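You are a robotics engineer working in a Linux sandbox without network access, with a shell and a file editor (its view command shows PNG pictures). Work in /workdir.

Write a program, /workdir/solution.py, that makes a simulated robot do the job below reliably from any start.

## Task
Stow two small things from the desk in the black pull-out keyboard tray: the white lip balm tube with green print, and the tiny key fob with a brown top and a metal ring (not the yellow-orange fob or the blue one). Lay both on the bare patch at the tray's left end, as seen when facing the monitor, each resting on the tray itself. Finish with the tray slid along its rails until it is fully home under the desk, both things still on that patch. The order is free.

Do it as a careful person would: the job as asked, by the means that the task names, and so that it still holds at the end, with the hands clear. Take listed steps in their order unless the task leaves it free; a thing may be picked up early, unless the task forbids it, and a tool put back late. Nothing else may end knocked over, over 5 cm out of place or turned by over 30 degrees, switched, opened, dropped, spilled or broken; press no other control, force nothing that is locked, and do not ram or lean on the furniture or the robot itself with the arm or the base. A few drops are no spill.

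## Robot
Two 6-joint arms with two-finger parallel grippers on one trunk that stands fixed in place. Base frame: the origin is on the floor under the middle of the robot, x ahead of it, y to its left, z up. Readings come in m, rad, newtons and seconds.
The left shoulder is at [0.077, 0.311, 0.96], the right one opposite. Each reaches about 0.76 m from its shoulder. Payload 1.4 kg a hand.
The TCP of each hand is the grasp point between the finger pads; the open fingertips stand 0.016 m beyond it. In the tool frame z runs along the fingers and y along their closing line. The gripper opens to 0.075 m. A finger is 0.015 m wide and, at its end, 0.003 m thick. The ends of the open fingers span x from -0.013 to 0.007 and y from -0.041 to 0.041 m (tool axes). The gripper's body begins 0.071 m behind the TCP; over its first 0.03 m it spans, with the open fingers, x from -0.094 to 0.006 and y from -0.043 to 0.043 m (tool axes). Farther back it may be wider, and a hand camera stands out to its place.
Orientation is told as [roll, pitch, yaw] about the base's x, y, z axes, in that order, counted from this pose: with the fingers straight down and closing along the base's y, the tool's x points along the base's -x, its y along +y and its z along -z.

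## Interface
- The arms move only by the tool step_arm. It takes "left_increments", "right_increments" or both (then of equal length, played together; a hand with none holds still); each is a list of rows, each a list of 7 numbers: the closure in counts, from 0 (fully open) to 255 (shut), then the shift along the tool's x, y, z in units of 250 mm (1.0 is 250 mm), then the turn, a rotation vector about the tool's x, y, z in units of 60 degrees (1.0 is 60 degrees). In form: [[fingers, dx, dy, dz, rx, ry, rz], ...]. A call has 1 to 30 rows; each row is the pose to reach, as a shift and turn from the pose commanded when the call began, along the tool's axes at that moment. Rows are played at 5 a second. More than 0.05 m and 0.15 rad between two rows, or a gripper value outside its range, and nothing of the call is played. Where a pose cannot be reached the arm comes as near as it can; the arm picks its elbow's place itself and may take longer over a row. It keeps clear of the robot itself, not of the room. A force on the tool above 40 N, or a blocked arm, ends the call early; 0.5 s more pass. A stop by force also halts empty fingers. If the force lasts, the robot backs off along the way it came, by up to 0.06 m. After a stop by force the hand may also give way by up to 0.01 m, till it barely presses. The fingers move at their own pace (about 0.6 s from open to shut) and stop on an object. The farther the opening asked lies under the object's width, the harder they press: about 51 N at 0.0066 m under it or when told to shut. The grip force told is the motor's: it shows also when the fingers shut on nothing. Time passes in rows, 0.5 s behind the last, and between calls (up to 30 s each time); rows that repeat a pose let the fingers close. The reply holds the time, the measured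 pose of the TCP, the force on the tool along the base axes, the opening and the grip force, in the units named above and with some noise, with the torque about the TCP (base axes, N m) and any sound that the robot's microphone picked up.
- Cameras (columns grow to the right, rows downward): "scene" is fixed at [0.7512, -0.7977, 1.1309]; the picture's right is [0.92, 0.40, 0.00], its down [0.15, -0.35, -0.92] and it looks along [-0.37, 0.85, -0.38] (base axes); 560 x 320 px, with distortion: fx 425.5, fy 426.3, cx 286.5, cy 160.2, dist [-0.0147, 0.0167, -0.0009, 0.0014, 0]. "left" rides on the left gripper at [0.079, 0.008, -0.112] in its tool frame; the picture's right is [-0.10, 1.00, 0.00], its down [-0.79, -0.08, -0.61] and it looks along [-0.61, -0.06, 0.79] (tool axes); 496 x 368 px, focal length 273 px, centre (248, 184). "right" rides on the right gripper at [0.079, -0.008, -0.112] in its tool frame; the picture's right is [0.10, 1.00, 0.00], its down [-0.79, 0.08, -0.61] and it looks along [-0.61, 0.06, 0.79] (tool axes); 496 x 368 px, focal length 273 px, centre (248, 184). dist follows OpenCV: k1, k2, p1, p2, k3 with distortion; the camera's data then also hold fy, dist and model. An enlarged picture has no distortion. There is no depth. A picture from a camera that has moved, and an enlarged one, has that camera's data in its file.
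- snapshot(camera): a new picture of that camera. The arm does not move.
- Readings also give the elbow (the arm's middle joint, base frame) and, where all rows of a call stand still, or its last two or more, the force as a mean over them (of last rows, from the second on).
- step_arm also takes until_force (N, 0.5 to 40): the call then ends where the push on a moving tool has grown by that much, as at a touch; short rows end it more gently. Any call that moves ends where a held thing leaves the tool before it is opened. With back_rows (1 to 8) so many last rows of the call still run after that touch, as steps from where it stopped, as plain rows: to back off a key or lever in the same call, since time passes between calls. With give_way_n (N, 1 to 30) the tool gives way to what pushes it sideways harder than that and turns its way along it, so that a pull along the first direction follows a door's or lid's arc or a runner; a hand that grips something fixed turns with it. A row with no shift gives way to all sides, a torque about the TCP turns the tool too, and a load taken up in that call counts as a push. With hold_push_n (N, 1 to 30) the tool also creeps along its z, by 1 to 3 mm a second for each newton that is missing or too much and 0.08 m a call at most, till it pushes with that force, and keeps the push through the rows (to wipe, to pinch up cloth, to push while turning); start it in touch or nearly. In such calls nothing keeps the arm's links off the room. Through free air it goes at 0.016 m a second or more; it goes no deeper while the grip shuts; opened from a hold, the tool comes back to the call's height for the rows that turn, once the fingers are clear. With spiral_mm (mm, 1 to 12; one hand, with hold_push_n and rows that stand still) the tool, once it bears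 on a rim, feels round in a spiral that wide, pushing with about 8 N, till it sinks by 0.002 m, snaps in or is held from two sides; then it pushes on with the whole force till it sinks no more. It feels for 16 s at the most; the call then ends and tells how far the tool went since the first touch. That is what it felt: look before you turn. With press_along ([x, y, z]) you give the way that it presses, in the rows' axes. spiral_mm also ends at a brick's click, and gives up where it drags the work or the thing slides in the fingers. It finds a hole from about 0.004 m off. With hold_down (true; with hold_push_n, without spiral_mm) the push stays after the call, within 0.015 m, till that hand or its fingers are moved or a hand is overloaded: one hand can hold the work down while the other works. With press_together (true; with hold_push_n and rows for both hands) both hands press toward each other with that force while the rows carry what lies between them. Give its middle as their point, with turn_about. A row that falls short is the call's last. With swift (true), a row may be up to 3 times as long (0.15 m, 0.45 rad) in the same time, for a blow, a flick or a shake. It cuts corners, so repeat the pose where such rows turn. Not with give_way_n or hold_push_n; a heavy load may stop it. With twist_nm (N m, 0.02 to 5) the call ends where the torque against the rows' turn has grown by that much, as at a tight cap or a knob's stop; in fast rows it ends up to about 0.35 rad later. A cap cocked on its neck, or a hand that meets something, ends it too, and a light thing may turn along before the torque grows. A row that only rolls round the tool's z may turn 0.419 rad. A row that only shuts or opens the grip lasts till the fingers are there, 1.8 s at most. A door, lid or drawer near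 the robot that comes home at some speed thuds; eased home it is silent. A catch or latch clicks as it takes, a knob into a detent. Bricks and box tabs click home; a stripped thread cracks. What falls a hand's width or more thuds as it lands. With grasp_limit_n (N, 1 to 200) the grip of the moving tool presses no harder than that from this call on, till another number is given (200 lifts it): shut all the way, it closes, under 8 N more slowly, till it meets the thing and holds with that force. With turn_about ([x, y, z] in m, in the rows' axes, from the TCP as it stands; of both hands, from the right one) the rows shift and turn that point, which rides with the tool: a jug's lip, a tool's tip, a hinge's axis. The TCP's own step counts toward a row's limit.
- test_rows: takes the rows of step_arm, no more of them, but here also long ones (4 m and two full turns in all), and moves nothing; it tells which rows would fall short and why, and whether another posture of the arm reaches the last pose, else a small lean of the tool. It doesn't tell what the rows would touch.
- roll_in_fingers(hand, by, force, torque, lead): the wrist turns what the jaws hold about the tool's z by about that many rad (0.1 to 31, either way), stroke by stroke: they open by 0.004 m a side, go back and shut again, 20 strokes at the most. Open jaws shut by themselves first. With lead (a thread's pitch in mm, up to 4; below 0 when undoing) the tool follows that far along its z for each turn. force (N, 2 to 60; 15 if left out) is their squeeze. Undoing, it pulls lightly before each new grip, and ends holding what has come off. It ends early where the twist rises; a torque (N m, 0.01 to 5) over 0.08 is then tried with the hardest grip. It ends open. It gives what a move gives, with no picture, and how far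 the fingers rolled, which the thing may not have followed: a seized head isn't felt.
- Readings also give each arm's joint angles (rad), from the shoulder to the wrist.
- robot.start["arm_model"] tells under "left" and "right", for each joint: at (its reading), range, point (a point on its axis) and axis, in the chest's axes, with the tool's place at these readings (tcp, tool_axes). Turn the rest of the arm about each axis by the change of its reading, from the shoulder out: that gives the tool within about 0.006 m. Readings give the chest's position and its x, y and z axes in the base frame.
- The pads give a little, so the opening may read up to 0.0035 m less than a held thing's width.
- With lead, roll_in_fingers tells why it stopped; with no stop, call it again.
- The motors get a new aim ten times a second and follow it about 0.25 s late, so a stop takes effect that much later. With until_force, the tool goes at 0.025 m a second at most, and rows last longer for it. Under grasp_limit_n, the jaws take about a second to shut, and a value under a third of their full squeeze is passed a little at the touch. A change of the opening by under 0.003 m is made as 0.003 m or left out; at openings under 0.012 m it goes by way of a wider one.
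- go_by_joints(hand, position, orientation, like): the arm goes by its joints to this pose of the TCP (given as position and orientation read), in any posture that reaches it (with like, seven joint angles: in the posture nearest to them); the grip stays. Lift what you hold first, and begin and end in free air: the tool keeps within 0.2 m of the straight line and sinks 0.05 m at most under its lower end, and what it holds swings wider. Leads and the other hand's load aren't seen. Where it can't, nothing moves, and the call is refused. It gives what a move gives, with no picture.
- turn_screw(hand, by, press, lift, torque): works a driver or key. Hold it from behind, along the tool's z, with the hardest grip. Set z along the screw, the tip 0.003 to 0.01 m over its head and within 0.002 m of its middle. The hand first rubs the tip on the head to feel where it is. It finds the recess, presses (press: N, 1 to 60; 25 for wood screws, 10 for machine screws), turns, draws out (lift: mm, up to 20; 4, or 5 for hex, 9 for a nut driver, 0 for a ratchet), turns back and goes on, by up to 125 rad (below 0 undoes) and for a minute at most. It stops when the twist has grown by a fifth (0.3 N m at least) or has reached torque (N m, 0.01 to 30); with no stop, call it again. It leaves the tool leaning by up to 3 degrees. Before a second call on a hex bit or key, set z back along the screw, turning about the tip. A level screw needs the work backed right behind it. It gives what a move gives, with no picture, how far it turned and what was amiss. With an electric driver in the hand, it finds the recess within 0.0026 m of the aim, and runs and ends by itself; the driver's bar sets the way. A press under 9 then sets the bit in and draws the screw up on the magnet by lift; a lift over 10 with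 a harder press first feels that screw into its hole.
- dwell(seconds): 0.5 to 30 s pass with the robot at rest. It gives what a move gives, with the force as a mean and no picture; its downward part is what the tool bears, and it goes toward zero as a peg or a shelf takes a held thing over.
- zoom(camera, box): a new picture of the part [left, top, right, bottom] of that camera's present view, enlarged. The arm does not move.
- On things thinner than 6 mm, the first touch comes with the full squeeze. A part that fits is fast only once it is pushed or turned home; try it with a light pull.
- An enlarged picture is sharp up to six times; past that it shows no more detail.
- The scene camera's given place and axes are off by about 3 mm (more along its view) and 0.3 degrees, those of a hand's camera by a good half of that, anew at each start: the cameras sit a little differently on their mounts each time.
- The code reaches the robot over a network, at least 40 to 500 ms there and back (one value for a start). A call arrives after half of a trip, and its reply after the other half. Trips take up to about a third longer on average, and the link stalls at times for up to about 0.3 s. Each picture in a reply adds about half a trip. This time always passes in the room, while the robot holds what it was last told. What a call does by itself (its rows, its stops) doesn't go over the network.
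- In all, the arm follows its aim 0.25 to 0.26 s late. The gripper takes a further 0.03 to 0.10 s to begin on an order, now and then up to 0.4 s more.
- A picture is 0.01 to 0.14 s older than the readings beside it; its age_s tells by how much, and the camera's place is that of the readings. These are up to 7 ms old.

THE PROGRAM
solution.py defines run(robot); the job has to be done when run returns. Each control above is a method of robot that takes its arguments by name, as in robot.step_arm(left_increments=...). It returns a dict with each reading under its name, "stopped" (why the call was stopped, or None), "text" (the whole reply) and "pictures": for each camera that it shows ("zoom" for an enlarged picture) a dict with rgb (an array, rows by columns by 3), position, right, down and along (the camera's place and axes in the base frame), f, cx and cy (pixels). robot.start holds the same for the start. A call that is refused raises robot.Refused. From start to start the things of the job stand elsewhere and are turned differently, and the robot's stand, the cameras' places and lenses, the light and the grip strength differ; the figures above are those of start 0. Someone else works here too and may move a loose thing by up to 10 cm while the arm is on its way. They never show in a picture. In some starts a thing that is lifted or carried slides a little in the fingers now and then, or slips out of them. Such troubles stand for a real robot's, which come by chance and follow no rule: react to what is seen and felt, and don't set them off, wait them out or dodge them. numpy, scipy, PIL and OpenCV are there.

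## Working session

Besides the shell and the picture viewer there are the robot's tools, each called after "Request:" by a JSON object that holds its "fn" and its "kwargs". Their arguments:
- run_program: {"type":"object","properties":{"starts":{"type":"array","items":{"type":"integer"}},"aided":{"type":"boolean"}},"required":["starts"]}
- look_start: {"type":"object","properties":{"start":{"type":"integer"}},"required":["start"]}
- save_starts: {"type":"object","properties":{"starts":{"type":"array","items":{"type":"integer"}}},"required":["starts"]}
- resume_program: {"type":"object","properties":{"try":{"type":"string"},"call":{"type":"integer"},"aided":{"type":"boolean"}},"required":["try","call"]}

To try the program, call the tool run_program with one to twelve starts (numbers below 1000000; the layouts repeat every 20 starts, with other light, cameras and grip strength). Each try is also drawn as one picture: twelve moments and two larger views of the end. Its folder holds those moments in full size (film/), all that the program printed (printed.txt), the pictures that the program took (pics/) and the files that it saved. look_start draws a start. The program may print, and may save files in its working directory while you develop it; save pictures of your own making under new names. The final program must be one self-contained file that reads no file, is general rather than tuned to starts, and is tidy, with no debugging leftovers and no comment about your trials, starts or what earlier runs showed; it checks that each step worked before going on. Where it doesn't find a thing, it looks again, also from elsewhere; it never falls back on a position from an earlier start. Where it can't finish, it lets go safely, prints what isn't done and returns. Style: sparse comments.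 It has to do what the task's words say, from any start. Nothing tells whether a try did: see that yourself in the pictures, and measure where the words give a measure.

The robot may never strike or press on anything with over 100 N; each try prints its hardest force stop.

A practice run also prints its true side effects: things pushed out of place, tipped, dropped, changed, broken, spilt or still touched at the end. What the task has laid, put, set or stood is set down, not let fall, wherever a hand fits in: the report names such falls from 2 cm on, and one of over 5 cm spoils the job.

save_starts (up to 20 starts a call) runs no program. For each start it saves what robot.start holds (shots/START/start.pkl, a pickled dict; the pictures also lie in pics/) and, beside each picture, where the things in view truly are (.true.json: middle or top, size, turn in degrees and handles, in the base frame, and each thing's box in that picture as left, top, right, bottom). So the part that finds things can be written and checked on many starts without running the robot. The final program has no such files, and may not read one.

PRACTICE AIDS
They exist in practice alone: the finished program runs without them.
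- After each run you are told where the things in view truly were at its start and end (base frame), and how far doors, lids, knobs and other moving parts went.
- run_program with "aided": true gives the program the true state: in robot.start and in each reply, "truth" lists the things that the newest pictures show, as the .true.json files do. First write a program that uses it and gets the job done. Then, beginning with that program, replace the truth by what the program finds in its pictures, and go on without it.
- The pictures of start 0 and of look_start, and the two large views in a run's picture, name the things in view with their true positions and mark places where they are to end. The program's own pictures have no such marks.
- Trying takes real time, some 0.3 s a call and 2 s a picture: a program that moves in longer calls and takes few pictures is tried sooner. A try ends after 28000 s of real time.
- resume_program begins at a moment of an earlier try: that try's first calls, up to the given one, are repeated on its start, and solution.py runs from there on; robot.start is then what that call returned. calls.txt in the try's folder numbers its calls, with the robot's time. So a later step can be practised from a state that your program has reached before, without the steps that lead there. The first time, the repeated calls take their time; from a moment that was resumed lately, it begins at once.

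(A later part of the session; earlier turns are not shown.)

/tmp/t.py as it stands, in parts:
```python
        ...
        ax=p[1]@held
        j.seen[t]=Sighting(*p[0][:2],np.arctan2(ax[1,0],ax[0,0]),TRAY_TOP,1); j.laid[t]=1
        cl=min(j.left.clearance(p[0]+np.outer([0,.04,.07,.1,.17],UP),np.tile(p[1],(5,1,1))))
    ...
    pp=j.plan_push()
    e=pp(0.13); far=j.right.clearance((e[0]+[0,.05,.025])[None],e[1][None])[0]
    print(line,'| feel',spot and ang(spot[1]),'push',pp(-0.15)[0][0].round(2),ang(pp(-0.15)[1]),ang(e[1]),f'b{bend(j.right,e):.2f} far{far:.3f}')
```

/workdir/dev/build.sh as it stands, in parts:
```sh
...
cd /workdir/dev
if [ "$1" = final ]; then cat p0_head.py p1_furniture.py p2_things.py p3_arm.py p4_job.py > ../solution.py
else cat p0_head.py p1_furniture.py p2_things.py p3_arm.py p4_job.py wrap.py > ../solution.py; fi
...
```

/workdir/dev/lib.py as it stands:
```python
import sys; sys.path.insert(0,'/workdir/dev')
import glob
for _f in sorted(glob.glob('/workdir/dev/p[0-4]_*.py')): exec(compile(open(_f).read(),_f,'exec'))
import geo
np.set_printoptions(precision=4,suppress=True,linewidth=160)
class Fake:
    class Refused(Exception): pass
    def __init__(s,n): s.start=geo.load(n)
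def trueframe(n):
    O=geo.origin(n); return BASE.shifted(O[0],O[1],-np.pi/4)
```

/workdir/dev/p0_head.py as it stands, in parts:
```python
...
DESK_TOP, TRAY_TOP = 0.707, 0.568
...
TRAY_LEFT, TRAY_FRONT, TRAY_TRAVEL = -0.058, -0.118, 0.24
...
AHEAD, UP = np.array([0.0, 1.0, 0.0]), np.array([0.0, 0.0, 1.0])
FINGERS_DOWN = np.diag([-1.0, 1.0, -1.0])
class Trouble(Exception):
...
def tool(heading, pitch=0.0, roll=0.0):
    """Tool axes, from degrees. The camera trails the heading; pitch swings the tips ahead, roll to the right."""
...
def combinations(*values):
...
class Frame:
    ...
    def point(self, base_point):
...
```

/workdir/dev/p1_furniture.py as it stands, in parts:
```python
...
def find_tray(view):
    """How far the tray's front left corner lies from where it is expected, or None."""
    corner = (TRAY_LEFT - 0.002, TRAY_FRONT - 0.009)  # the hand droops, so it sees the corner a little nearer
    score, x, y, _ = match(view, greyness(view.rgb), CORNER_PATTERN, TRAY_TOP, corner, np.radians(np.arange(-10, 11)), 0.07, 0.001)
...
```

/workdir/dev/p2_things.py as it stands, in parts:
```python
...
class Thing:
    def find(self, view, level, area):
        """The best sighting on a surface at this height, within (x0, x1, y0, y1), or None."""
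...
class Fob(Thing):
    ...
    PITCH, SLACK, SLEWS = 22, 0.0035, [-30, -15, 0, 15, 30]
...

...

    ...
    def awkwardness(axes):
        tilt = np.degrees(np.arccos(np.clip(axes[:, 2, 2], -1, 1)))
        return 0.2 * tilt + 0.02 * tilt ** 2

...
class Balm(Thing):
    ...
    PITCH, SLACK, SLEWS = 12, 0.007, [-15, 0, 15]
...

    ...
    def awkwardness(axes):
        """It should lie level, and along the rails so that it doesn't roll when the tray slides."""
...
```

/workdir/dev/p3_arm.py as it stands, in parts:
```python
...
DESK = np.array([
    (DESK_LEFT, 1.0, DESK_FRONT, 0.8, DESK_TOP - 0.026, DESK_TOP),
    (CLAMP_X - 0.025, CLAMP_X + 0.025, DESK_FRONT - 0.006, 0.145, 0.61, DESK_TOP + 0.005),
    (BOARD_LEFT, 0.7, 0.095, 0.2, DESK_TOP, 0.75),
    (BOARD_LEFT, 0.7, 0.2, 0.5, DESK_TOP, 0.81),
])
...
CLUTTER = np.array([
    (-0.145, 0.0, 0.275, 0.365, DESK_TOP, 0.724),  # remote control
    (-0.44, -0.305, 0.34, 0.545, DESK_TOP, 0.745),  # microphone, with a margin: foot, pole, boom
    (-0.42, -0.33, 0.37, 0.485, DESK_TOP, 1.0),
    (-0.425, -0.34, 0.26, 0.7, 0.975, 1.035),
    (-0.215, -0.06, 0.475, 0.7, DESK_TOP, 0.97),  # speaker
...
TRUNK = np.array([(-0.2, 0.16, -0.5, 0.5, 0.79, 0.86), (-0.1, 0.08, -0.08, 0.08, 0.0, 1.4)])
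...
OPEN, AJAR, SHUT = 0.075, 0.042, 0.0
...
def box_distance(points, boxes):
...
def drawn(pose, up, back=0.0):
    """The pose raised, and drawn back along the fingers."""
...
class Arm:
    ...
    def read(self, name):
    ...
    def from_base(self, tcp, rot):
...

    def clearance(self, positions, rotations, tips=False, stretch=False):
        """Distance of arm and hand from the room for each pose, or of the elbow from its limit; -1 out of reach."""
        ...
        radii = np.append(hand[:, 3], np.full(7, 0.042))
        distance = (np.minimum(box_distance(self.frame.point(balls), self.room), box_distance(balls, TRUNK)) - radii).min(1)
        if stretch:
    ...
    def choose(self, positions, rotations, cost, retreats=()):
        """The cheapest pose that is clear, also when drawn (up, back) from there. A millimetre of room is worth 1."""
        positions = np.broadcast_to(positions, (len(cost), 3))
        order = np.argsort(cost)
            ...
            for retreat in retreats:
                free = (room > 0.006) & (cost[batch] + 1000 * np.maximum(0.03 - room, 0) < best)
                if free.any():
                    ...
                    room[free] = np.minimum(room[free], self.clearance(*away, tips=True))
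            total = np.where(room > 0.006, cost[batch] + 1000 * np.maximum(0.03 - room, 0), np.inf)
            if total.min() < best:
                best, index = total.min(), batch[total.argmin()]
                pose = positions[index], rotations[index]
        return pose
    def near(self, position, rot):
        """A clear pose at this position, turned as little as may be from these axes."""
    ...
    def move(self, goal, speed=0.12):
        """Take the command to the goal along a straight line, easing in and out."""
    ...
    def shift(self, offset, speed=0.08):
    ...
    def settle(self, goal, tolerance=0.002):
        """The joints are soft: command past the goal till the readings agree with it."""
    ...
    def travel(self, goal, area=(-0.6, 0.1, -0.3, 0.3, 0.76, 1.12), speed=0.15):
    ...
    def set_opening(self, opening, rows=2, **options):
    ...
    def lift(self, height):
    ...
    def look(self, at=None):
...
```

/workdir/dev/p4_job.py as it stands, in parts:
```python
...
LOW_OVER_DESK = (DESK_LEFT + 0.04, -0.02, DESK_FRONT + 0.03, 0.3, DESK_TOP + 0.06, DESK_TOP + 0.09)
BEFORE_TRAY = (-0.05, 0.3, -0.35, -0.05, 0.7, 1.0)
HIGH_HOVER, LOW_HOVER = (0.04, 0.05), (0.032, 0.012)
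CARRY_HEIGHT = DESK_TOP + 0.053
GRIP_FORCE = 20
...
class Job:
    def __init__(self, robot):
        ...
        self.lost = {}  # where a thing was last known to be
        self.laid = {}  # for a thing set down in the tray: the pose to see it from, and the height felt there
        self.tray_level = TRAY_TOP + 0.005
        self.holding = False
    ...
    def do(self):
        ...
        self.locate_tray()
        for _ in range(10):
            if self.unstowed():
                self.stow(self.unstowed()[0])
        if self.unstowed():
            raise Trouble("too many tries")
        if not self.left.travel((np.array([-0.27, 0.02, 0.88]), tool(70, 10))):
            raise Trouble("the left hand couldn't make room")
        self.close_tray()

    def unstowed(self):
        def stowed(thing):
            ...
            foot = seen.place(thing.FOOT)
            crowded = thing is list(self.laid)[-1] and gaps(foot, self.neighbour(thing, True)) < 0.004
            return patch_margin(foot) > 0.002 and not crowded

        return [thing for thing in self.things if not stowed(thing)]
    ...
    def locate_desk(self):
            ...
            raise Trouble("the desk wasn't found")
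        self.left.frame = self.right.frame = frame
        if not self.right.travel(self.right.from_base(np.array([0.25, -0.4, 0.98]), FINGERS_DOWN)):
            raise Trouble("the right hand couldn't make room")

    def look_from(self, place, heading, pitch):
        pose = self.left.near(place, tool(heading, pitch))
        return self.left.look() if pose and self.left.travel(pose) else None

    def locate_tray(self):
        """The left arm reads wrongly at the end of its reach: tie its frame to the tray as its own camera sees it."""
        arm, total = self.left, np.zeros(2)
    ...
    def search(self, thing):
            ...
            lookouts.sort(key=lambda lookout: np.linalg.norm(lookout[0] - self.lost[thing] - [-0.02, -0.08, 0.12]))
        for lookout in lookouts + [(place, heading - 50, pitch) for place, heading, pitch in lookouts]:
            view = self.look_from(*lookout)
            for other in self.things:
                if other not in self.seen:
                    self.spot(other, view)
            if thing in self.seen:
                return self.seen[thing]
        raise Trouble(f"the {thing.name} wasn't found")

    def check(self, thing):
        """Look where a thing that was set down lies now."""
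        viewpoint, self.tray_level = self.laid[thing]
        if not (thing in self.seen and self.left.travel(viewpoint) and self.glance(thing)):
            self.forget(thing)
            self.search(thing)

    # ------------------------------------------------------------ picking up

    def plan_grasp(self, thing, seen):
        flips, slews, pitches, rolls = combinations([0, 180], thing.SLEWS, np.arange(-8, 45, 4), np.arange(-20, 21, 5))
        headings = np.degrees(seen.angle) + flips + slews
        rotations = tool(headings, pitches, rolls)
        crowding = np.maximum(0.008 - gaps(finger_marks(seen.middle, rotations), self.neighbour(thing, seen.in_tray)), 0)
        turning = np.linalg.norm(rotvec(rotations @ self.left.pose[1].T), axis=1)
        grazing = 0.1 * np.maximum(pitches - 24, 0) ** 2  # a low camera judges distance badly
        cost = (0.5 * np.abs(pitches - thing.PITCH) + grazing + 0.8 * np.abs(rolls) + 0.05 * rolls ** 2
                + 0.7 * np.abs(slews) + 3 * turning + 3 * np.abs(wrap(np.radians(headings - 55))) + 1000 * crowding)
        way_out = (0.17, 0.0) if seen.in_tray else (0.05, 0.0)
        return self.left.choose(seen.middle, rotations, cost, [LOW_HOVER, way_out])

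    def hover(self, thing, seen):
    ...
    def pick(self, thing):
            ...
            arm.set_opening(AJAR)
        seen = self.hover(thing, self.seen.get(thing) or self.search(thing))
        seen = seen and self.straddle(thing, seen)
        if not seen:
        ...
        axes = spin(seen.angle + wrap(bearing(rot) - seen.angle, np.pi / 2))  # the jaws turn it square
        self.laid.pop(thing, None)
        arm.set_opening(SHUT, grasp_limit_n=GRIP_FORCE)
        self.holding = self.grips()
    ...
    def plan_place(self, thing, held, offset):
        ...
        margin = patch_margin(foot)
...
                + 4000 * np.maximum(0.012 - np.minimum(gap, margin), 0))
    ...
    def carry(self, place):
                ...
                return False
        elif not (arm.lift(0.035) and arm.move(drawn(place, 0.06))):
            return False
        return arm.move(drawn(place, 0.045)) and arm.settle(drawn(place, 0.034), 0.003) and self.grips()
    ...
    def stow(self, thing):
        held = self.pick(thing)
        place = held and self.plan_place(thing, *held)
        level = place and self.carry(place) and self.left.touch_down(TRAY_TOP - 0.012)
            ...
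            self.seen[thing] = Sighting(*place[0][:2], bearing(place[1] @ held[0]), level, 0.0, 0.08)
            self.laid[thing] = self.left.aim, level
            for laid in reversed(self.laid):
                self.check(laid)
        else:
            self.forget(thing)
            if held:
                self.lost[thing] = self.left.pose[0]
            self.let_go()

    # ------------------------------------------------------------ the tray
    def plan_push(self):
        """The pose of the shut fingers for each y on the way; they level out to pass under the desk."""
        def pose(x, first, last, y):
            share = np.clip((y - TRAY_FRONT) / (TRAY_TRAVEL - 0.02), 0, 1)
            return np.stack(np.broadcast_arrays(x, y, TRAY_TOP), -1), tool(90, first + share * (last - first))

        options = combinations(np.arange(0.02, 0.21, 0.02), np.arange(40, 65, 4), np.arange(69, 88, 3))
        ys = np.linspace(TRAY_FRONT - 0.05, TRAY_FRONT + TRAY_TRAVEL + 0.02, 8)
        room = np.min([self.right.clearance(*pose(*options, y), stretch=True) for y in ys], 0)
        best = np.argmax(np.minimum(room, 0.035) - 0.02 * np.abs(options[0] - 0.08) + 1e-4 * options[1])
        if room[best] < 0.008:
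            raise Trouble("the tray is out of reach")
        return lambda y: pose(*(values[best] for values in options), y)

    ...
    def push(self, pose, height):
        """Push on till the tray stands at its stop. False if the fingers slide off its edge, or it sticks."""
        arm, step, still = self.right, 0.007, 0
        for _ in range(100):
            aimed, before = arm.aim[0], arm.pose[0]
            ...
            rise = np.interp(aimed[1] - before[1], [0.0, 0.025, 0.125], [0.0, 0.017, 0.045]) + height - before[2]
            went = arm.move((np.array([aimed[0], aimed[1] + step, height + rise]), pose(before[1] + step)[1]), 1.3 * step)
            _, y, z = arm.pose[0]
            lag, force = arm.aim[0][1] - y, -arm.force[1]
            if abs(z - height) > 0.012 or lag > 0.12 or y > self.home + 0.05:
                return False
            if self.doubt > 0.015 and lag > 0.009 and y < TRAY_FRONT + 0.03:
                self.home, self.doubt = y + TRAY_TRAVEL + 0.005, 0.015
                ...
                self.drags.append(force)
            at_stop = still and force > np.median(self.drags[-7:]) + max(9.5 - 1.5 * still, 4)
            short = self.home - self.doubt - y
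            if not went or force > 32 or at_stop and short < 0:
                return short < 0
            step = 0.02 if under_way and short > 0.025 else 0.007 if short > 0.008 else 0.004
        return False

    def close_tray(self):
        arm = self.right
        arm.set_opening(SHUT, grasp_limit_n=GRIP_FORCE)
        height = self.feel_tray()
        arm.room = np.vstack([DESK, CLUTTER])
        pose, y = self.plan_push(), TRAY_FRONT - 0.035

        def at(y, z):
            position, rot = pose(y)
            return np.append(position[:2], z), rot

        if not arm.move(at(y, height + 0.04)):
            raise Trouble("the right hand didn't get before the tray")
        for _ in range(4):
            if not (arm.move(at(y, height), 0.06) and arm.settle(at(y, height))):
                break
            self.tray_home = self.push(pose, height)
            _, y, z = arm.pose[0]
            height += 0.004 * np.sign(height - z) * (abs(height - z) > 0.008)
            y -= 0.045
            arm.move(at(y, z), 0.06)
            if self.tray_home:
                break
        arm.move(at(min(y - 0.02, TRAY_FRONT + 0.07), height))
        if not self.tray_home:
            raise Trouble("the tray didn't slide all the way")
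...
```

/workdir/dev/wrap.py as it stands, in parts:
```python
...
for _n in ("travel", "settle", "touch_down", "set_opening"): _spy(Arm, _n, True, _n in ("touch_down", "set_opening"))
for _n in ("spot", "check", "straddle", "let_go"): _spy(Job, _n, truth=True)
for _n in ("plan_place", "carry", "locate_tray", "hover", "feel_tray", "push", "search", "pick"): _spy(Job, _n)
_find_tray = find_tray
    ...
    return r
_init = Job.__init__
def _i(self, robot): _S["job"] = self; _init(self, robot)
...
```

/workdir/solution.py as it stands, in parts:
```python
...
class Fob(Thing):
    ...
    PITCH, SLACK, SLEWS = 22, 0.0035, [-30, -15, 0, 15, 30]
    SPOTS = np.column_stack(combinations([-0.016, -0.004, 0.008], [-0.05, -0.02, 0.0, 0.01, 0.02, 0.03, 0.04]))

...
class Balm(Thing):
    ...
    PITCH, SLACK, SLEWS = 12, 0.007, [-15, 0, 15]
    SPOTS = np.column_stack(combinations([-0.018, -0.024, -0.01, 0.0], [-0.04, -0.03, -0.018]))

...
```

View /workdir/v/a.png

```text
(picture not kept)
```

```bash
cd /workdir/dev; python - <<'E'
import re
p=open('p2_things.py').read()
p=p.replace("SPOTS = np.column_stack(combinations([-0.016, -0.004, 0.008], [-0.05, -0.02, 0.0, 0.01, 0.02, 0.03, 0.04]))",
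 "SPOTS = np.column_stack(combinations([0.019, 0.012, 0.0, -0.016], [-0.042, -0.052, -0.03, 0.0, 0.02, 0.035]))")
p=p.replace("SPOTS = np.column_stack(combinations([-0.018, -0.024, -0.01, 0.0], [-0.04, -0.03, -0.018]))",
 "SPOTS = np.column_stack(combinations([-0.026, -0.02, -0.03, -0.008, 0.02], [-0.033, -0.04, -0.02]))")
open('p2_things.py','w').write(p)
p=open('p4_job.py').read()
p=p.replace("""        cost = (thing.awkwardness(axes) + 0.4 * np.abs(rolls)
                + 900 * np.maximum(0.022 - gap, 0) + 600 * np.maximum(0.024 - margin, 0)""",
"""        depth = np.maximum(positions[:, 1] + 0.035, 0)  # near the desk's edge it would be hard to get at again
        cost = (thing.awkwardness(axes) + 0.4 * np.abs(rolls) + 400 * depth
                + 900 * np.maximum(0.02 - gap, 0) + 600 * np.maximum(0.02 - margin, 0)""")
open('p4_job.py','w').write(p)
E
cd ..; python /tmp/t.py | cut -d'|' -f1-3
```

```text
0 base [-0.6  -0.01] | [-0.36  0.15](12,20,-0) c0.035 -> [ 0.006 -0.03 ](-10,40,-0) b0.92 tilt20 yaw-10 c0.028 g12.733 m0.025 w1 1.7s| [-0.17  0.14](90,12,-0) c0.036 -> [-0.03 -0.04](100,12,20) b0.90 tilt20 yaw96 c0.026 g0.019 m0.011 w1 0.6s 
1 base [-0.55 -0.06] | [-0.31  0.23](64,24,-5) c0.031 -> [ 0.014 -0.043](-20,32,-4) b1.08 tilt8 yaw160 c0.029 g12.732 m0.027 w1 1.1s| [-0.17  0.14](90,12,-0) c0.036 -> [-0.03 -0.04](90,12,8) b0.98 tilt8 yaw88 c0.032 g0.021 m0.013 w1 0.7s 
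2 base [-0.5   0.04] | [-0.21  0.26](31,20,-0) c0.035 -> [ 0.01  -0.041](0,20,-0) b1.09 tilt0 yaw0 c0.031 g12.739 m0.016 w1 1.1s| [-0.17  0.14](90,12,-0) c0.036 -> [-0.03  -0.033](90,12,-0) b1.06 tilt0 yaw90 c0.030 g0.024 m0.014 w1 0.8s 
3 base [-0.55 -0.06] | [-0.32  0.24](130,28,-0) c0.032 -> [ 0.014 -0.043](-20,36,-0) b1.14 tilt8 yaw160 c0.030 g12.732 m0.027 w1 0.9s| [-0.17  0.14](90,12,-0) c0.036 -> [-0.03 -0.04](90,12,8) b0.98 tilt8 yaw88 c0.032 g0.021 m0.013 w1 0.9s 
4 base [-0.55  0.04] | [-0.25  0.26](77,24,-0) c0.029 -> [ 0.014 -0.043](-20,36,-0) b1.13 tilt12 yaw160 c0.030 g12.732 m0.027 w1 1.0s| [-0.17  0.14](90,12,-0) c0.036 -> [-0.03 -0.04](90,12,12) b1.06 tilt12 yaw88 c0.030 g0.021 m0.013 w1 0.7s 
5 base [-0.6  -0.01] | [-0.23  0.13](-36,20,0) c0.035 -> [ 0.014 -0.043](-20,44,-0) b0.90 tilt24 yaw160 c0.026 g12.732 m0.027 w1 1.8s| [-0.17  0.14](90,12,-0) c0.036 -> [-0.03 -0.04](90,12,20) b0.94 tilt20 yaw86 c0.026 g0.020 m0.012 w1 0.7s 
6 base [-0.55 -0.01] | [-0.22  0.12](102,20,-0) c0.035 -> [ 0.01  -0.041](0,28,-0) b0.99 tilt8 yaw0 c0.032 g12.739 m0.016 w1 1.1s| [-0.17  0.14](90,12,-0) c0.036 -> [-0.03 -0.04](90,12,8) b0.97 tilt8 yaw88 c0.032 g0.024 m0.013 w1 0.7s 
7 base [-0.55 -0.06] | [-0.24  0.27](78,20,-0) c0.034 -> [ 0.015 -0.043](-20,32,-4) b1.08 tilt13 yaw161 c0.029 g12.733 m0.027 w1 1.2s| [-0.17  0.14](90,12,-0) c0.036 -> [-0.03 -0.04](90,12,8) b0.98 tilt8 yaw88 c0.032 g0.021 m0.013 w1 0.9s 
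8 base [-0.55  0.04] | [-0.24  0.1 ](110,20,-0) c0.035 -> [ 0.01  -0.031](0,28,-0) b0.93 tilt8 yaw-0 c0.032 g12.731 m0.016 w1 0.9s| [-0.17  0.14](90,12,-0) c0.036 -> [-0.03 -0.04](90,12,12) b1.06 tilt12 yaw88 c0.030 g0.024 m0.013 w1 0.7s 
9 base [-0.5  -0.06] | [-0.23  0.16](74,20,-0) c0.035 -> [ 0.015 -0.043](-20,32,-4) b1.46 tilt13 yaw161 c0.029 g12.733 m0.027 w1 1.1s| [-0.17  0.14](90,12,-0) c0.036 -> [-0.03 -0.04](90,12,-0) b1.14 tilt0 yaw90 c0.036 g0.021 m0.014 w1 0.8s 
10 base [-0.5  -0.01] | [-0.24  0.25](37,20,-0) c0.035 -> [ 0.01  -0.041](0,20,-0) b1.15 tilt0 yaw0 c0.031 g12.739 m0.016 w1 1.1s| [-0.17  0.14](90,12,-0) c0.036 -> [-0.03  -0.033](90,12,-0) b1.12 tilt0 yaw90 c0.030 g0.024 m0.014 w1 0.7s 
11 base [-0.5  -0.06] | [-0.31  0.26](24,-8,-5) c0.030 -> [ 0.013 -0.039](120,-0,-0) b0.88 tilt9 yaw-59 c0.014 g12.737 m0.014 w1 1.2s| [-0.17  0.14](90,12,-0) c0.036 -> [-0.03 -0.04](90,12,-0) b1.14 tilt0 yaw90 c0.036 g0.023 m0.014 w1 0.9s 
12 base [-0.5   0.04] | [-0.3   0.28](2,-8,-0) c0.022 -> [ 0.023 -0.03 ](110,-0,8) b1.04 tilt11 yaw-69 c0.010 g12.722 m0.019 w1 1.2s| [-0.17  0.14](90,12,-0) c0.036 -> [-0.026 -0.04 ](90,12,-0) b1.01 tilt0 yaw90 c0.036 g0.023 m0.017 w1 0.9s 
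13 base [-0.55 -0.01] | [-0.19  0.27](1,20,0) c0.032 -> [ 0.015 -0.043](-20,32,-4) b1.09 tilt13 yaw161 c0.029 g12.733 m0.027 w1 1.2s| [-0.17  0.14](90,12,-0) c0.036 -> [-0.03 -0.04](90,12,8) b0.97 tilt8 yaw88 c0.032 g0.021 m0.013 w1 0.7s 
14 base [-0.6  -0.01] | [-0.24  0.16](109,20,-0) c0.035 -> [ 0.014 -0.043](-20,44,-0) b0.90 tilt24 yaw160 c0.026 g12.732 m0.027 w1 1.8s| [-0.17  0.14](90,12,-0) c0.036 -> [-0.03 -0.04](90,12,20) b0.94 tilt20 yaw86 c0.026 g0.020 m0.012 w1 0.8s 
15 base [-0.55 -0.01] | [-0.25  0.25](147,20,-0) c0.035 -> [ 0.01  -0.041](0,28,-0) b0.99 tilt8 yaw-0 c0.032 g12.739 m0.016 w1 1.0s| [-0.17  0.14](90,12,-0) c0.036 -> [-0.03 -0.04](90,12,8) b0.97 tilt8 yaw88 c0.032 g0.024 m0.013 w1 0.7s 
16 base [-0.55 -0.06] | [-0.37  0.25](-18,-8,-10) c0.027 -> [ 0.013 -0.044](-30,24,-12) b0.94 tilt32 yaw150 c0.027 g12.727 m0.028 w1 1.7s| [-0.17  0.14](90,12,-0) c0.036 -> [-0.03 -0.04](90,12,8) b0.98 tilt8 yaw88 c0.032 g0.022 m0.013 w1 0.9s 
17 base [-0.6  -0.01] | [-0.3   0.25](50,28,-5) c0.030 -> [ 0.004 -0.041](0,40,-0) b0.95 tilt13 yaw-2 c0.028 g12.743 m0.018 w1 1.1s| [-0.17  0.14](90,12,-0) c0.036 -> [-0.03  -0.033](90,12,20) b0.94 tilt20 yaw86 c0.026 g0.018 m0.012 w1 0.6s 
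18 base [-0.55 -0.01] | [-0.33  0.17](-1,20,-0) c0.035 -> [ 0.01  -0.041](0,28,-0) b0.99 tilt8 yaw0 c0.032 g12.739 m0.016 w1 1.0s| [-0.17  0.14](90,12,-0) c0.036 -> [-0.03 -0.04](90,12,8) b0.97 tilt8 yaw88 c0.032 g0.024 m0.013 w1 0.7s 
19 base [-0.55  0.04] | [-0.35  0.17](84,16,-5) c0.033 -> [ 0.014 -0.043](-20,32,-4) b1.04 tilt16 yaw160 c0.029 g12.732 m0.027 w1 1.4s| [-0.17  0.14](90,12,-0) c0.036 -> [-0.03 -0.04](90,12,12) b1.06 tilt12 yaw88 c0.030 g0.021 m0.013 w1 0.7s 
```

```bash
cd /workdir; cat > dev/placeerr.py <<'E'
import re,sys,glob,numpy as np
np.set_printoptions(precision=1,suppress=True)
def arr(s): return np.array([float(v) for v in s.split()])
for d in sorted(glob.glob(sys.argv[1])):
    try: T=open(d+'/trace.txt').read().split('\n'); o=arr(re.search(r'final frame \[(.*?)\]',open(d+'/printed.txt').read()).group(1))
    except Exception: continue
    plan=None; out=''
    for l in T:
        m=re.search(r'plan_place\((.*?)\) -> \[(.*?)\](\(.*?\))',l)
        if m: plan=m; tr=[]
        if plan and ('touch_down' in l or 'let_go' in l):
            t=re.search(r'\|%s \[(.*?)\]'%('fob' if 'fob' in plan.group(1) else 'balm'),l)
            if t: tr.append((arr(t.group(1))-o-arr(plan.group(2)))[:2]*1000)
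            if 'let_go' in l:
                out+=f" | {plan.group(1)[-4:]} {arr(plan.group(2))[:2]*1000}{plan.group(3)} err {' -> '.join(map(str,tr))}"; plan=None
    print(d[5:],o[:2]*1000,out)
E
python dev/placeerr.py 'runs/0[01][09]_*'
```

```text
009_start1 [-5.8 10.2]  |  fob [17.4 10. ](0,32,-8) err [11.5 -1.8] -> [12.2  0.3] | balm [-24.  -39.3](90,12,12) err [ 5.3 -2.7] -> [ 4.4 -3.3]
009_start11 [-7.5 11.9]  |  fob [ 9.6 16.9](-20,12,-12) err [ 9.5 -2.1] -> [14.4 -1.4] | balm [-24.  -38.4](90,12,-0) err [ 5.2 -8.2] -> [ 0.8 -8. ]
009_start16 [-21.9  29.6] 
009_start19 [-10.7  10.3]  |  fob [17.8 -1. ](0,32,-0) err [7.  4.4] -> [13.4  0.9] | balm [-24.5 -35.7](100,12,16) err [ 5.1 -3.5] -> [11.7 -2.7]
009_start2 [-5.1  8.8]  |  fob [-1.7 19.8](-0,20,-12) err [0.2 1.4] -> [-1.2  4.2] | balm [-24.  -37.5](90,12,-0) err [ 4.4 -3.5] -> [ 4.4 -3.5]
009_start5 [-18.3  25.4]  |  fob [ 9. 20.](-0,44,-8) err [14.2 -3.6] -> [15.6 -2.1] | balm [-18.3 -25.9](100,12,28) err [10.1 -3.1] -> [17.7 -2.2]
010_start12 [-5.1 13. ]  |  fob [-11.9  15.7](-20,8,-12) err [ 4.  -5.2] -> [ 7.5 -4.4] | balm [-24.  -39.1](90,12,-0) err [10.3 -7.5] -> [ 6.8 -7.2]
010_start17 [ 2.1 -6.1]  |  fob [-13.7  17.8](10,36,-12) err [-2.7  1.2] -> [-0.6  3.3] | balm [-23.8 -37.4](90,12,20) err [-1.  -0.2] -> [ 5.  -0.1]
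010_start20 [-7.1 10.7]  |  fob [-12.1  19.8](0,36,-12) err [11.4 -0.7] -> [13.5  2.8] | balm [-24.1 -38.9](100,12,24) err [ 5.6 -2.6] -> [13.  -1.8]
010_start21 [-3.7  5.3]  |  fob [17.3  9.4](0,32,-8) err [3.9 0.6] -> [6.  1.3] | balm [-18.  -29.9](100,12,12) err [ 2.3 -2.6] -> [ 4.2 -2.1]
010_start31 [-7.7 12.4]  |  fob [ 9.9 16.7](-20,12,-12) err [ 7.2 -1.2] -> [12.8 -4.1] | balm [-24.  -38.8](90,12,-0) err [ 1.6 -4.1] -> [ 2.4 -4.7]
010_start36 [-21.1  25.8]  |  fob [-12.8  26.1](-20,20,-12) err [ 2.1 -2.8] -> [ 6.3 -2.8] | balm [-23.8 -36.7](90,12,16) err [ 8.6 -6.2] -> [ 2.7 -5. ]
```

```bash
cd /workdir/dev; python - <<'E'
def sub(f, pairs):
    p=open(f).read()
    for a,b in pairs:
        assert p.count(a)==1,(f,a,p.count(a))
        p=p.replace(a,b)
    open(f,'w').write(p)
sub('p1_furniture.py',[("corner = (TRAY_LEFT - 0.002, TRAY_FRONT - 0.009)  # the hand droops, so it sees the corner a little nearer",
 "corner = (TRAY_LEFT + 0.003, TRAY_FRONT - 0.011)  # allowing for the edge's thickness and the hand's droop")])
sub('p2_things.py',[("[0.019, 0.012, 0.0, -0.016], [-0.042, -0.052, -0.03, 0.0, 0.02, 0.035]","[0.018, 0.012, 0.0, -0.016], [-0.042, -0.052, -0.03, -0.015, 0.0, 0.02, 0.035]"),
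 ("[-0.026, -0.02, -0.03, -0.008, 0.02], [-0.033, -0.04, -0.02]","[-0.026, -0.02, -0.008, 0.02], [-0.033, -0.04, -0.02]"),
 ("return 0.2 * tilt + 0.02 * tilt ** 2","return 0.2 * tilt + 0.0011 * tilt ** 3")])
sub('p3_arm.py',[('''        """The cheapest pose that is clear, also when drawn (up, back) from there. A millimetre of room is worth 1."""
''','''        """The cheapest pose that is clear, also when drawn (up, back) from there. Lack of room adds to the cost."""
        def total(batch, room):
            return np.where(room > 0.006, cost[batch] + np.interp(room, [0.0, 0.018, 0.03], [66, 12, 0]), np.inf)

'''),
("free = (room > 0.006) & (cost[batch] + 1000 * np.maximum(0.03 - room, 0) < best)","free = total(batch, room) < best"),
('''            total = np.where(room > 0.006, cost[batch] + 1000 * np.maximum(0.03 - room, 0), np.inf)
            if total.min() < best:
                best, index = total.min(), batch[total.argmin()]
''','''            totals = total(batch, room)
            if totals.min() < best:
                best, index = totals.min(), batch[totals.argmin()]
''')])
sub('p4_job.py',[
('''BEFORE_TRAY = (-0.05, 0.3, -0.35, -0.05, 0.7, 1.0)
''','''LOW_OVER_TRAY = (-0.03, 0.03, -0.07, 0.03, TRAY_TOP + 0.05, TRAY_TOP + 0.09)
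BEFORE_TRAY = (-0.05, 0.3, -0.35, -0.05, 0.7, 1.0)
ASIDE = (-0.14, -0.03, 0.78)  # from here the left hand watches the patch
'''),
('''        self.laid = {}  # for a thing set down in the tray: the pose to see it from, and the height felt there
''','''        self.laid = []  # the things that were set down in the tray, in order
        self.failures = {thing: 0 for thing in self.things}
'''),
('''        for _ in range(10):
            if self.unstowed():
                self.stow(self.unstowed()[0])
        if self.unstowed():
            raise Trouble("too many tries")
        if not self.left.travel((np.array([-0.27, 0.02, 0.88]), tool(70, 10))):
            raise Trouble("the left hand couldn't make room")
        self.close_tray()
''','''        for chances_left in (3, 2, 1, 0):
            while self.unstowed():
                self.stow(min(self.unstowed(), key=self.failures.get))
            aside = self.left.near(ASIDE, tool(0, 20))
            if not (aside and self.left.travel(aside)):
                raise Trouble("the left hand couldn't make room")
            pose, height = self.approach_tray()
            if self.undisturbed() or not chances_left:
                return self.close_tray(pose, height)
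            self.withdraw_right()
            for thing in self.things:
                self.forget(thing)
            for thing in self.things:
                self.search(thing)
'''),
('''            crowded = thing is list(self.laid)[-1] and gaps(foot, self.neighbour(thing, True)) < 0.004
            return patch_margin(foot) > 0.002 and not crowded
''','''            if self.failures[thing] >= 3:
                return patch_margin(foot.mean(0, keepdims=True)) > 0
            crowded = thing is self.laid[-1] and gaps(foot, self.neighbour(thing, True)) < 0.003
            return patch_margin(foot) > 0.001 and not crowded
'''),
('''        self.left.frame = self.right.frame = frame
        if not self.right.travel(self.right.from_base(np.array([0.25, -0.4, 0.98]), FINGERS_DOWN)):
            raise Trouble("the right hand couldn't make room")
''','''        self.left.frame = self.right.frame = frame
        self.withdraw_right()

    def withdraw_right(self):
        arm = self.right
        if arm.pose[0][2] < DESK_TOP:
            arm.shift(0.08 * UP - 0.02 * AHEAD)
        if not arm.travel(arm.from_base(np.array([0.25, -0.4, 0.98]), FINGERS_DOWN)):
            raise Trouble("the right hand couldn't make room")
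'''),
('''        for lookout in lookouts + [(place, heading - 50, pitch) for place, heading, pitch in lookouts]:
            view = self.look_from(*lookout)
            for other in self.things:
                if other not in self.seen:
                    self.spot(other, view)
            if thing in self.seen:
                return self.seen[thing]
        raise Trouble(f"the {thing.name} wasn't found")

    def check(self, thing):
        """Look where a thing that was set down lies now."""
        viewpoint, self.tray_level = self.laid[thing]
        if not (thing in self.seen and self.left.travel(viewpoint) and self.glance(thing)):
            self.forget(thing)
            self.search(thing)
''','''        for lookout in lookouts + [(place, heading - 50, pitch) for place, heading, pitch in lookouts]:
            view = thing not in self.seen and self.look_from(*lookout)
            for other in self.things:
                if other not in self.seen:
                    self.spot(other, view)
        if thing not in self.seen:
            raise Trouble(f"the {thing.name} wasn't found")
        return self.seen[thing]

    def check(self, thing):
        """Look where a thing that was just set down lies, and its neighbour."""
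        view = self.left.look(self.seen[thing].middle)
        for other in self.laid[:-1]:
            self.spot(other, view)
        if not self.spot(thing, view):
            self.forget(thing)
            self.search(thing)

    def undisturbed(self):
        """Whether the things, seen from aside, still lie to each other as they did from close by."""
        view = self.left.look(np.array([0.0, -0.01, TRAY_TOP]))
        found = [thing.find(view, TRAY_TOP, TRAY_AREA) for thing in self.things]
        if not all(found):
            return False
        first, second = (now.xy - self.seen[thing].xy for thing, now in zip(self.things, found))
        return np.linalg.norm(first - second) < 0.013
'''),
('''        way_out = (0.17, 0.0) if seen.in_tray else (0.05, 0.0)
        return self.left.choose(seen.middle, rotations, cost, [LOW_HOVER, way_out])
''','''        return self.left.choose(seen.middle, rotations, cost, [LOW_HOVER, (0.05, 0.0)])
'''),
('''        seen = self.hover(thing, self.seen.get(thing) or self.search(thing))
''','''        seen = self.hover(thing, self.search(thing))
'''),
('''        self.laid.pop(thing, None)
''','''        self.laid = [other for other in self.laid if other is not thing]
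'''),
('''        elif not (arm.lift(0.035) and arm.move(drawn(place, 0.06))):
''','''        elif not (arm.lift(0.04) and self.grips() and arm.travel(drawn(place, 0.06), LOW_OVER_TRAY)):
'''),
('''        held = self.pick(thing)
''','''        if self.failures[thing] >= 7:
            raise Trouble(f"too many tries at the {thing.name}")
        held = self.pick(thing)
'''),
('''            self.laid[thing] = self.left.aim, level
            for laid in reversed(self.laid):
                self.check(laid)
        else:
            self.forget(thing)
            if held:
                self.lost[thing] = self.left.pose[0]
            self.let_go()
''','''            self.tray_level = level
            self.laid.append(thing)
            self.check(thing)
        else:
            self.forget(thing)
            if held:
                self.lost[thing] = self.left.pose[0]
            self.let_go()
            self.search(thing)
        self.failures[thing] += thing in self.unstowed()
'''),
('''        arm, step, still = self.right, 0.007, 0
''','''        arm, step, still = self.right, 0.007, 0
'''),
('''            if abs(z - height) > 0.012 or lag > 0.12 or y > self.home + 0.05:
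                return False
''','''            if went and abs(z - height) > 0.012 or lag > 0.12 or y > self.home + 0.05:
                return False
'''),
('''            at_stop = still and force > np.median(self.drags[-7:]) + max(9.5 - 1.5 * still, 4)
            short = self.home - self.doubt - y
            if not went or force > 32 or at_stop and short < 0:
                return short < 0
            step = 0.02 if under_way and short > 0.025 else 0.007 if short > 0.008 else 0.004
''','''            strain = np.linalg.norm(arm.force)
            at_stop = still and (force > np.median(self.drags[-7:]) + max(8.5 - 1.5 * still, 4) or strain > 30)
            short = self.home - self.doubt - y
            if not went or strain > 37 or at_stop and short < 0:
                return short < 0
            step = 0.02 if under_way and short > 0.025 else 0.007 if short > 0.008 else 0.003
'''),
('''    def close_tray(self):
        arm = self.right
        arm.set_opening(SHUT, grasp_limit_n=GRIP_FORCE)
        height = self.feel_tray()
        arm.room = np.vstack([DESK, CLUTTER])
        pose, y = self.plan_push(), TRAY_FRONT - 0.035

        def at(y, z):
            position, rot = pose(y)
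            return np.append(position[:2], z), rot

        if not arm.move(at(y, height + 0.04)):
            raise Trouble("the right hand didn't get before the tray")
        for _ in range(4):
            if not (arm.move(at(y, height), 0.06) and arm.settle(at(y, height))):
                break
            self.tray_home = self.push(pose, height)
            _, y, z = arm.pose[0]
            height += 0.004 * np.sign(height - z) * (abs(height - z) > 0.008)
            y -= 0.045
            arm.move(at(y, z), 0.06)
            if self.tray_home:
                break
        arm.move(at(min(y - 0.02, TRAY_FRONT + 0.07), height))
''','''    def approach_tray(self):
        """Set the right hand's shut fingers before the tray's edge. Returns their way and their height."""
        arm = self.right
        arm.set_opening(SHUT, grasp_limit_n=GRIP_FORCE)
        height, pose = self.feel_tray(), self.plan_push()
        ready = pose(TRAY_FRONT - 0.035, height)
        if not (arm.move(drawn(ready, 0.04)) and arm.move(ready, 0.06) and arm.settle(ready)):
            raise Trouble("the right hand didn't get before the tray")
        return pose, height

    def close_tray(self, pose, height):
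        arm = self.right
        for _ in range(5):
            self.tray_home = self.push(pose, height)
            _, y, z = arm.pose[0]
            height += 0.004 * np.sign(height - z) * (abs(height - z) > 0.008)
            ready = pose(y - 0.045, height)
            arm.move(pose(y - 0.045, z), 0.06)
            if self.tray_home or not (arm.move(ready, 0.06) and arm.settle(ready)):
                break
        arm.move(pose(min(y - 0.065, TRAY_FRONT + 0.07), height))
'''),
('''        """The pose of the shut fingers for each y on the way; they level out to pass under the desk."""
        def pose(x, first, last, y):
            share = np.clip((y - TRAY_FRONT) / (TRAY_TRAVEL - 0.02), 0, 1)
            return np.stack(np.broadcast_arrays(x, y, TRAY_TOP), -1), tool(90, first + share * (last - first))
''','''        """The pose of the shut fingers for each y and z on the way; they level out to pass under the desk."""
        def pose(x, first, last, y, z):
            share = np.clip((y - TRAY_FRONT) / (TRAY_TRAVEL - 0.02), 0, 1)
            return np.stack(np.broadcast_arrays(x, y, z), -1), tool(90, first + share * (last - first))
'''),
('''        room = np.min([self.right.clearance(*pose(*options, y), stretch=True) for y in ys], 0)
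''','''        fixed = np.vstack([DESK, CLUTTER])
        room = np.min([self.right.clearance(*pose(*options, y, TRAY_TOP), stretch=True, room=fixed) for y in ys], 0)
'''),
("return lambda y: pose(*(values[best] for values in options), y)","return lambda y, z: pose(*(values[best] for values in options), y, z)"),
("pose(before[1] + step)[1])","pose(before[1] + step, height)[1])"),
("900 * np.maximum(0.02 - gap, 0)","900 * np.maximum(0.019 - gap, 0)"),
])
sub('p3_arm.py',[("def clearance(self, positions, rotations, tips=False, stretch=False):","def clearance(self, positions, rotations, tips=False, stretch=False, room=None):"),
("        distance = (np.minimum(box_distance(self.frame.point(balls), self.room), box_distance(balls, TRUNK)) - radii).min(1)",
"        room = self.room if room is None else room\n        distance = (np.minimum(box_distance(self.frame.point(balls), room), box_distance(balls, TRUNK)) - radii).min(1)")])
sub('wrap.py',[('"search", "pick"): _spy(Job, _n)','"search", "pick", "withdraw_right"): _spy(Job, _n)'),
('("spot", "check", "straddle", "let_go")','("spot", "check", "straddle", "let_go", "undisturbed")'),
('_init = Job.__init__','''_find = Thing.find
def _f(self, view, level, area):
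    r = _find(self, view, level, area)
    if level == TRAY_TOP: print("   aside", self.name, _fmt(r))
    return r
Thing.find = _f
_init = Job.__init__''')])
E
sed -i 's/j.laid\[t\]=1/j.laid.append(t)/; s/pp(0.13)/pp(0.13,TRAY_TOP)/; s/pp(-0.15)/pp(-0.15,TRAY_TOP)/g' /tmp/t.py
./build.sh; cd ..; python /tmp/t.py 0 1 2 5 11 12 14 16 17 19| cut -d'|' -f1-3
```

```text
1161 ../solution.py
0 base [-0.6  -0.01] | [-0.36  0.15](12,20,-0) c0.035 -> [ 0.009 -0.041](0,40,-0) b0.89 tilt20 yaw-0 c0.028 g12.739 m0.017 w1 2.0s| [-0.17  0.14](90,12,-0) c0.036 -> [-0.026 -0.033](90,12,20) b0.90 tilt20 yaw86 c0.025 g0.019 m0.016 w1 0.6s 
1 base [-0.55 -0.06] | [-0.31  0.23](64,24,-5) c0.031 -> [ 0.014 -0.043](-20,32,-4) b1.08 tilt8 yaw160 c0.029 g12.732 m0.027 w1 1.2s| [-0.17  0.14](90,12,-0) c0.036 -> [-0.026 -0.04 ](90,12,8) b0.94 tilt8 yaw88 c0.032 g0.018 m0.017 w1 0.6s 
2 base [-0.5   0.04] | [-0.21  0.26](31,20,-0) c0.035 -> [ 0.009 -0.041](0,20,-0) b1.10 tilt0 yaw0 c0.032 g12.739 m0.017 w1 1.3s| [-0.17  0.14](90,12,-0) c0.036 -> [-0.02  -0.033](90,12,-0) b0.96 tilt0 yaw90 c0.030 g0.013 m0.024 w1 0.8s 
5 base [-0.6  -0.01] | [-0.23  0.13](-36,20,0) c0.035 -> [ 0.014 -0.043](-20,44,-0) b0.90 tilt24 yaw160 c0.026 g12.732 m0.027 w1 2.2s| [-0.17  0.14](90,12,-0) c0.036 -> [-0.026 -0.04 ](90,12,20) b0.89 tilt20 yaw86 c0.025 g0.016 m0.016 w1 0.5s 
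11 base [-0.5  -0.06] | [-0.31  0.26](24,-8,-5) c0.030 -> [ 0.012 -0.039](120,-0,8) b1.18 tilt15 yaw-58 c0.020 g12.737 m0.014 w1 1.4s| [-0.17  0.14](90,12,-0) c0.036 -> [-0.02  -0.033](80,12,-0) b1.06 tilt0 yaw80 c0.025 g0.014 m0.018 w1 0.8s 
12 base [-0.5   0.04] | [-0.3   0.28](2,-8,-0) c0.022 -> [ 0.019 -0.041](100,-0,16) b1.28 tilt18 yaw-78 c0.019 g12.732 m0.017 w1 1.6s| [-0.17  0.14](90,12,-0) c0.036 -> [-0.026 -0.033](90,12,-0) b1.02 tilt0 yaw90 c0.030 g0.015 m0.018 w1 0.7s 
14 base [-0.6  -0.01] | [-0.24  0.16](109,20,-0) c0.035 -> [ 0.014 -0.043](-20,44,-0) b0.90 tilt24 yaw160 c0.026 g12.732 m0.027 w1 2.3s| [-0.17  0.14](90,12,-0) c0.036 -> [-0.026 -0.04 ](90,12,20) b0.89 tilt20 yaw86 c0.025 g0.016 m0.016 w1 0.7s 
16 base [-0.55 -0.06] | [-0.37  0.25](-18,-8,-10) c0.027 -> [ 0.015 -0.039](110,-0,16) b0.92 tilt27 yaw-66 c0.023 g12.735 m0.015 w1 2.4s| [-0.17  0.14](90,12,-0) c0.036 -> [-0.026 -0.033](90,12,8) b0.94 tilt8 yaw88 c0.028 g0.019 m0.017 w1 0.8s 
17 base [-0.6  -0.01] | [-0.3   0.25](50,28,-5) c0.030 -> [ 0.004 -0.041](0,40,-0) b0.95 tilt13 yaw-2 c0.028 g12.743 m0.018 w1 1.5s| [-0.17  0.14](90,12,-0) c0.036 -> [-0.026 -0.033](90,12,20) b0.90 tilt20 yaw86 c0.025 g0.014 m0.016 w1 0.6s 
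19 base [-0.55  0.04] | [-0.35  0.17](84,16,-5) c0.033 -> [ 0.014 -0.043](-20,28,-8) b0.91 tilt12 yaw161 c0.028 g12.733 m0.027 w1 1.6s| [-0.17  0.14](90,12,-0) c0.036 -> [-0.026 -0.04 ](90,12,12) b1.03 tilt12 yaw88 c0.029 g0.016 m0.017 w1 0.7s 
```

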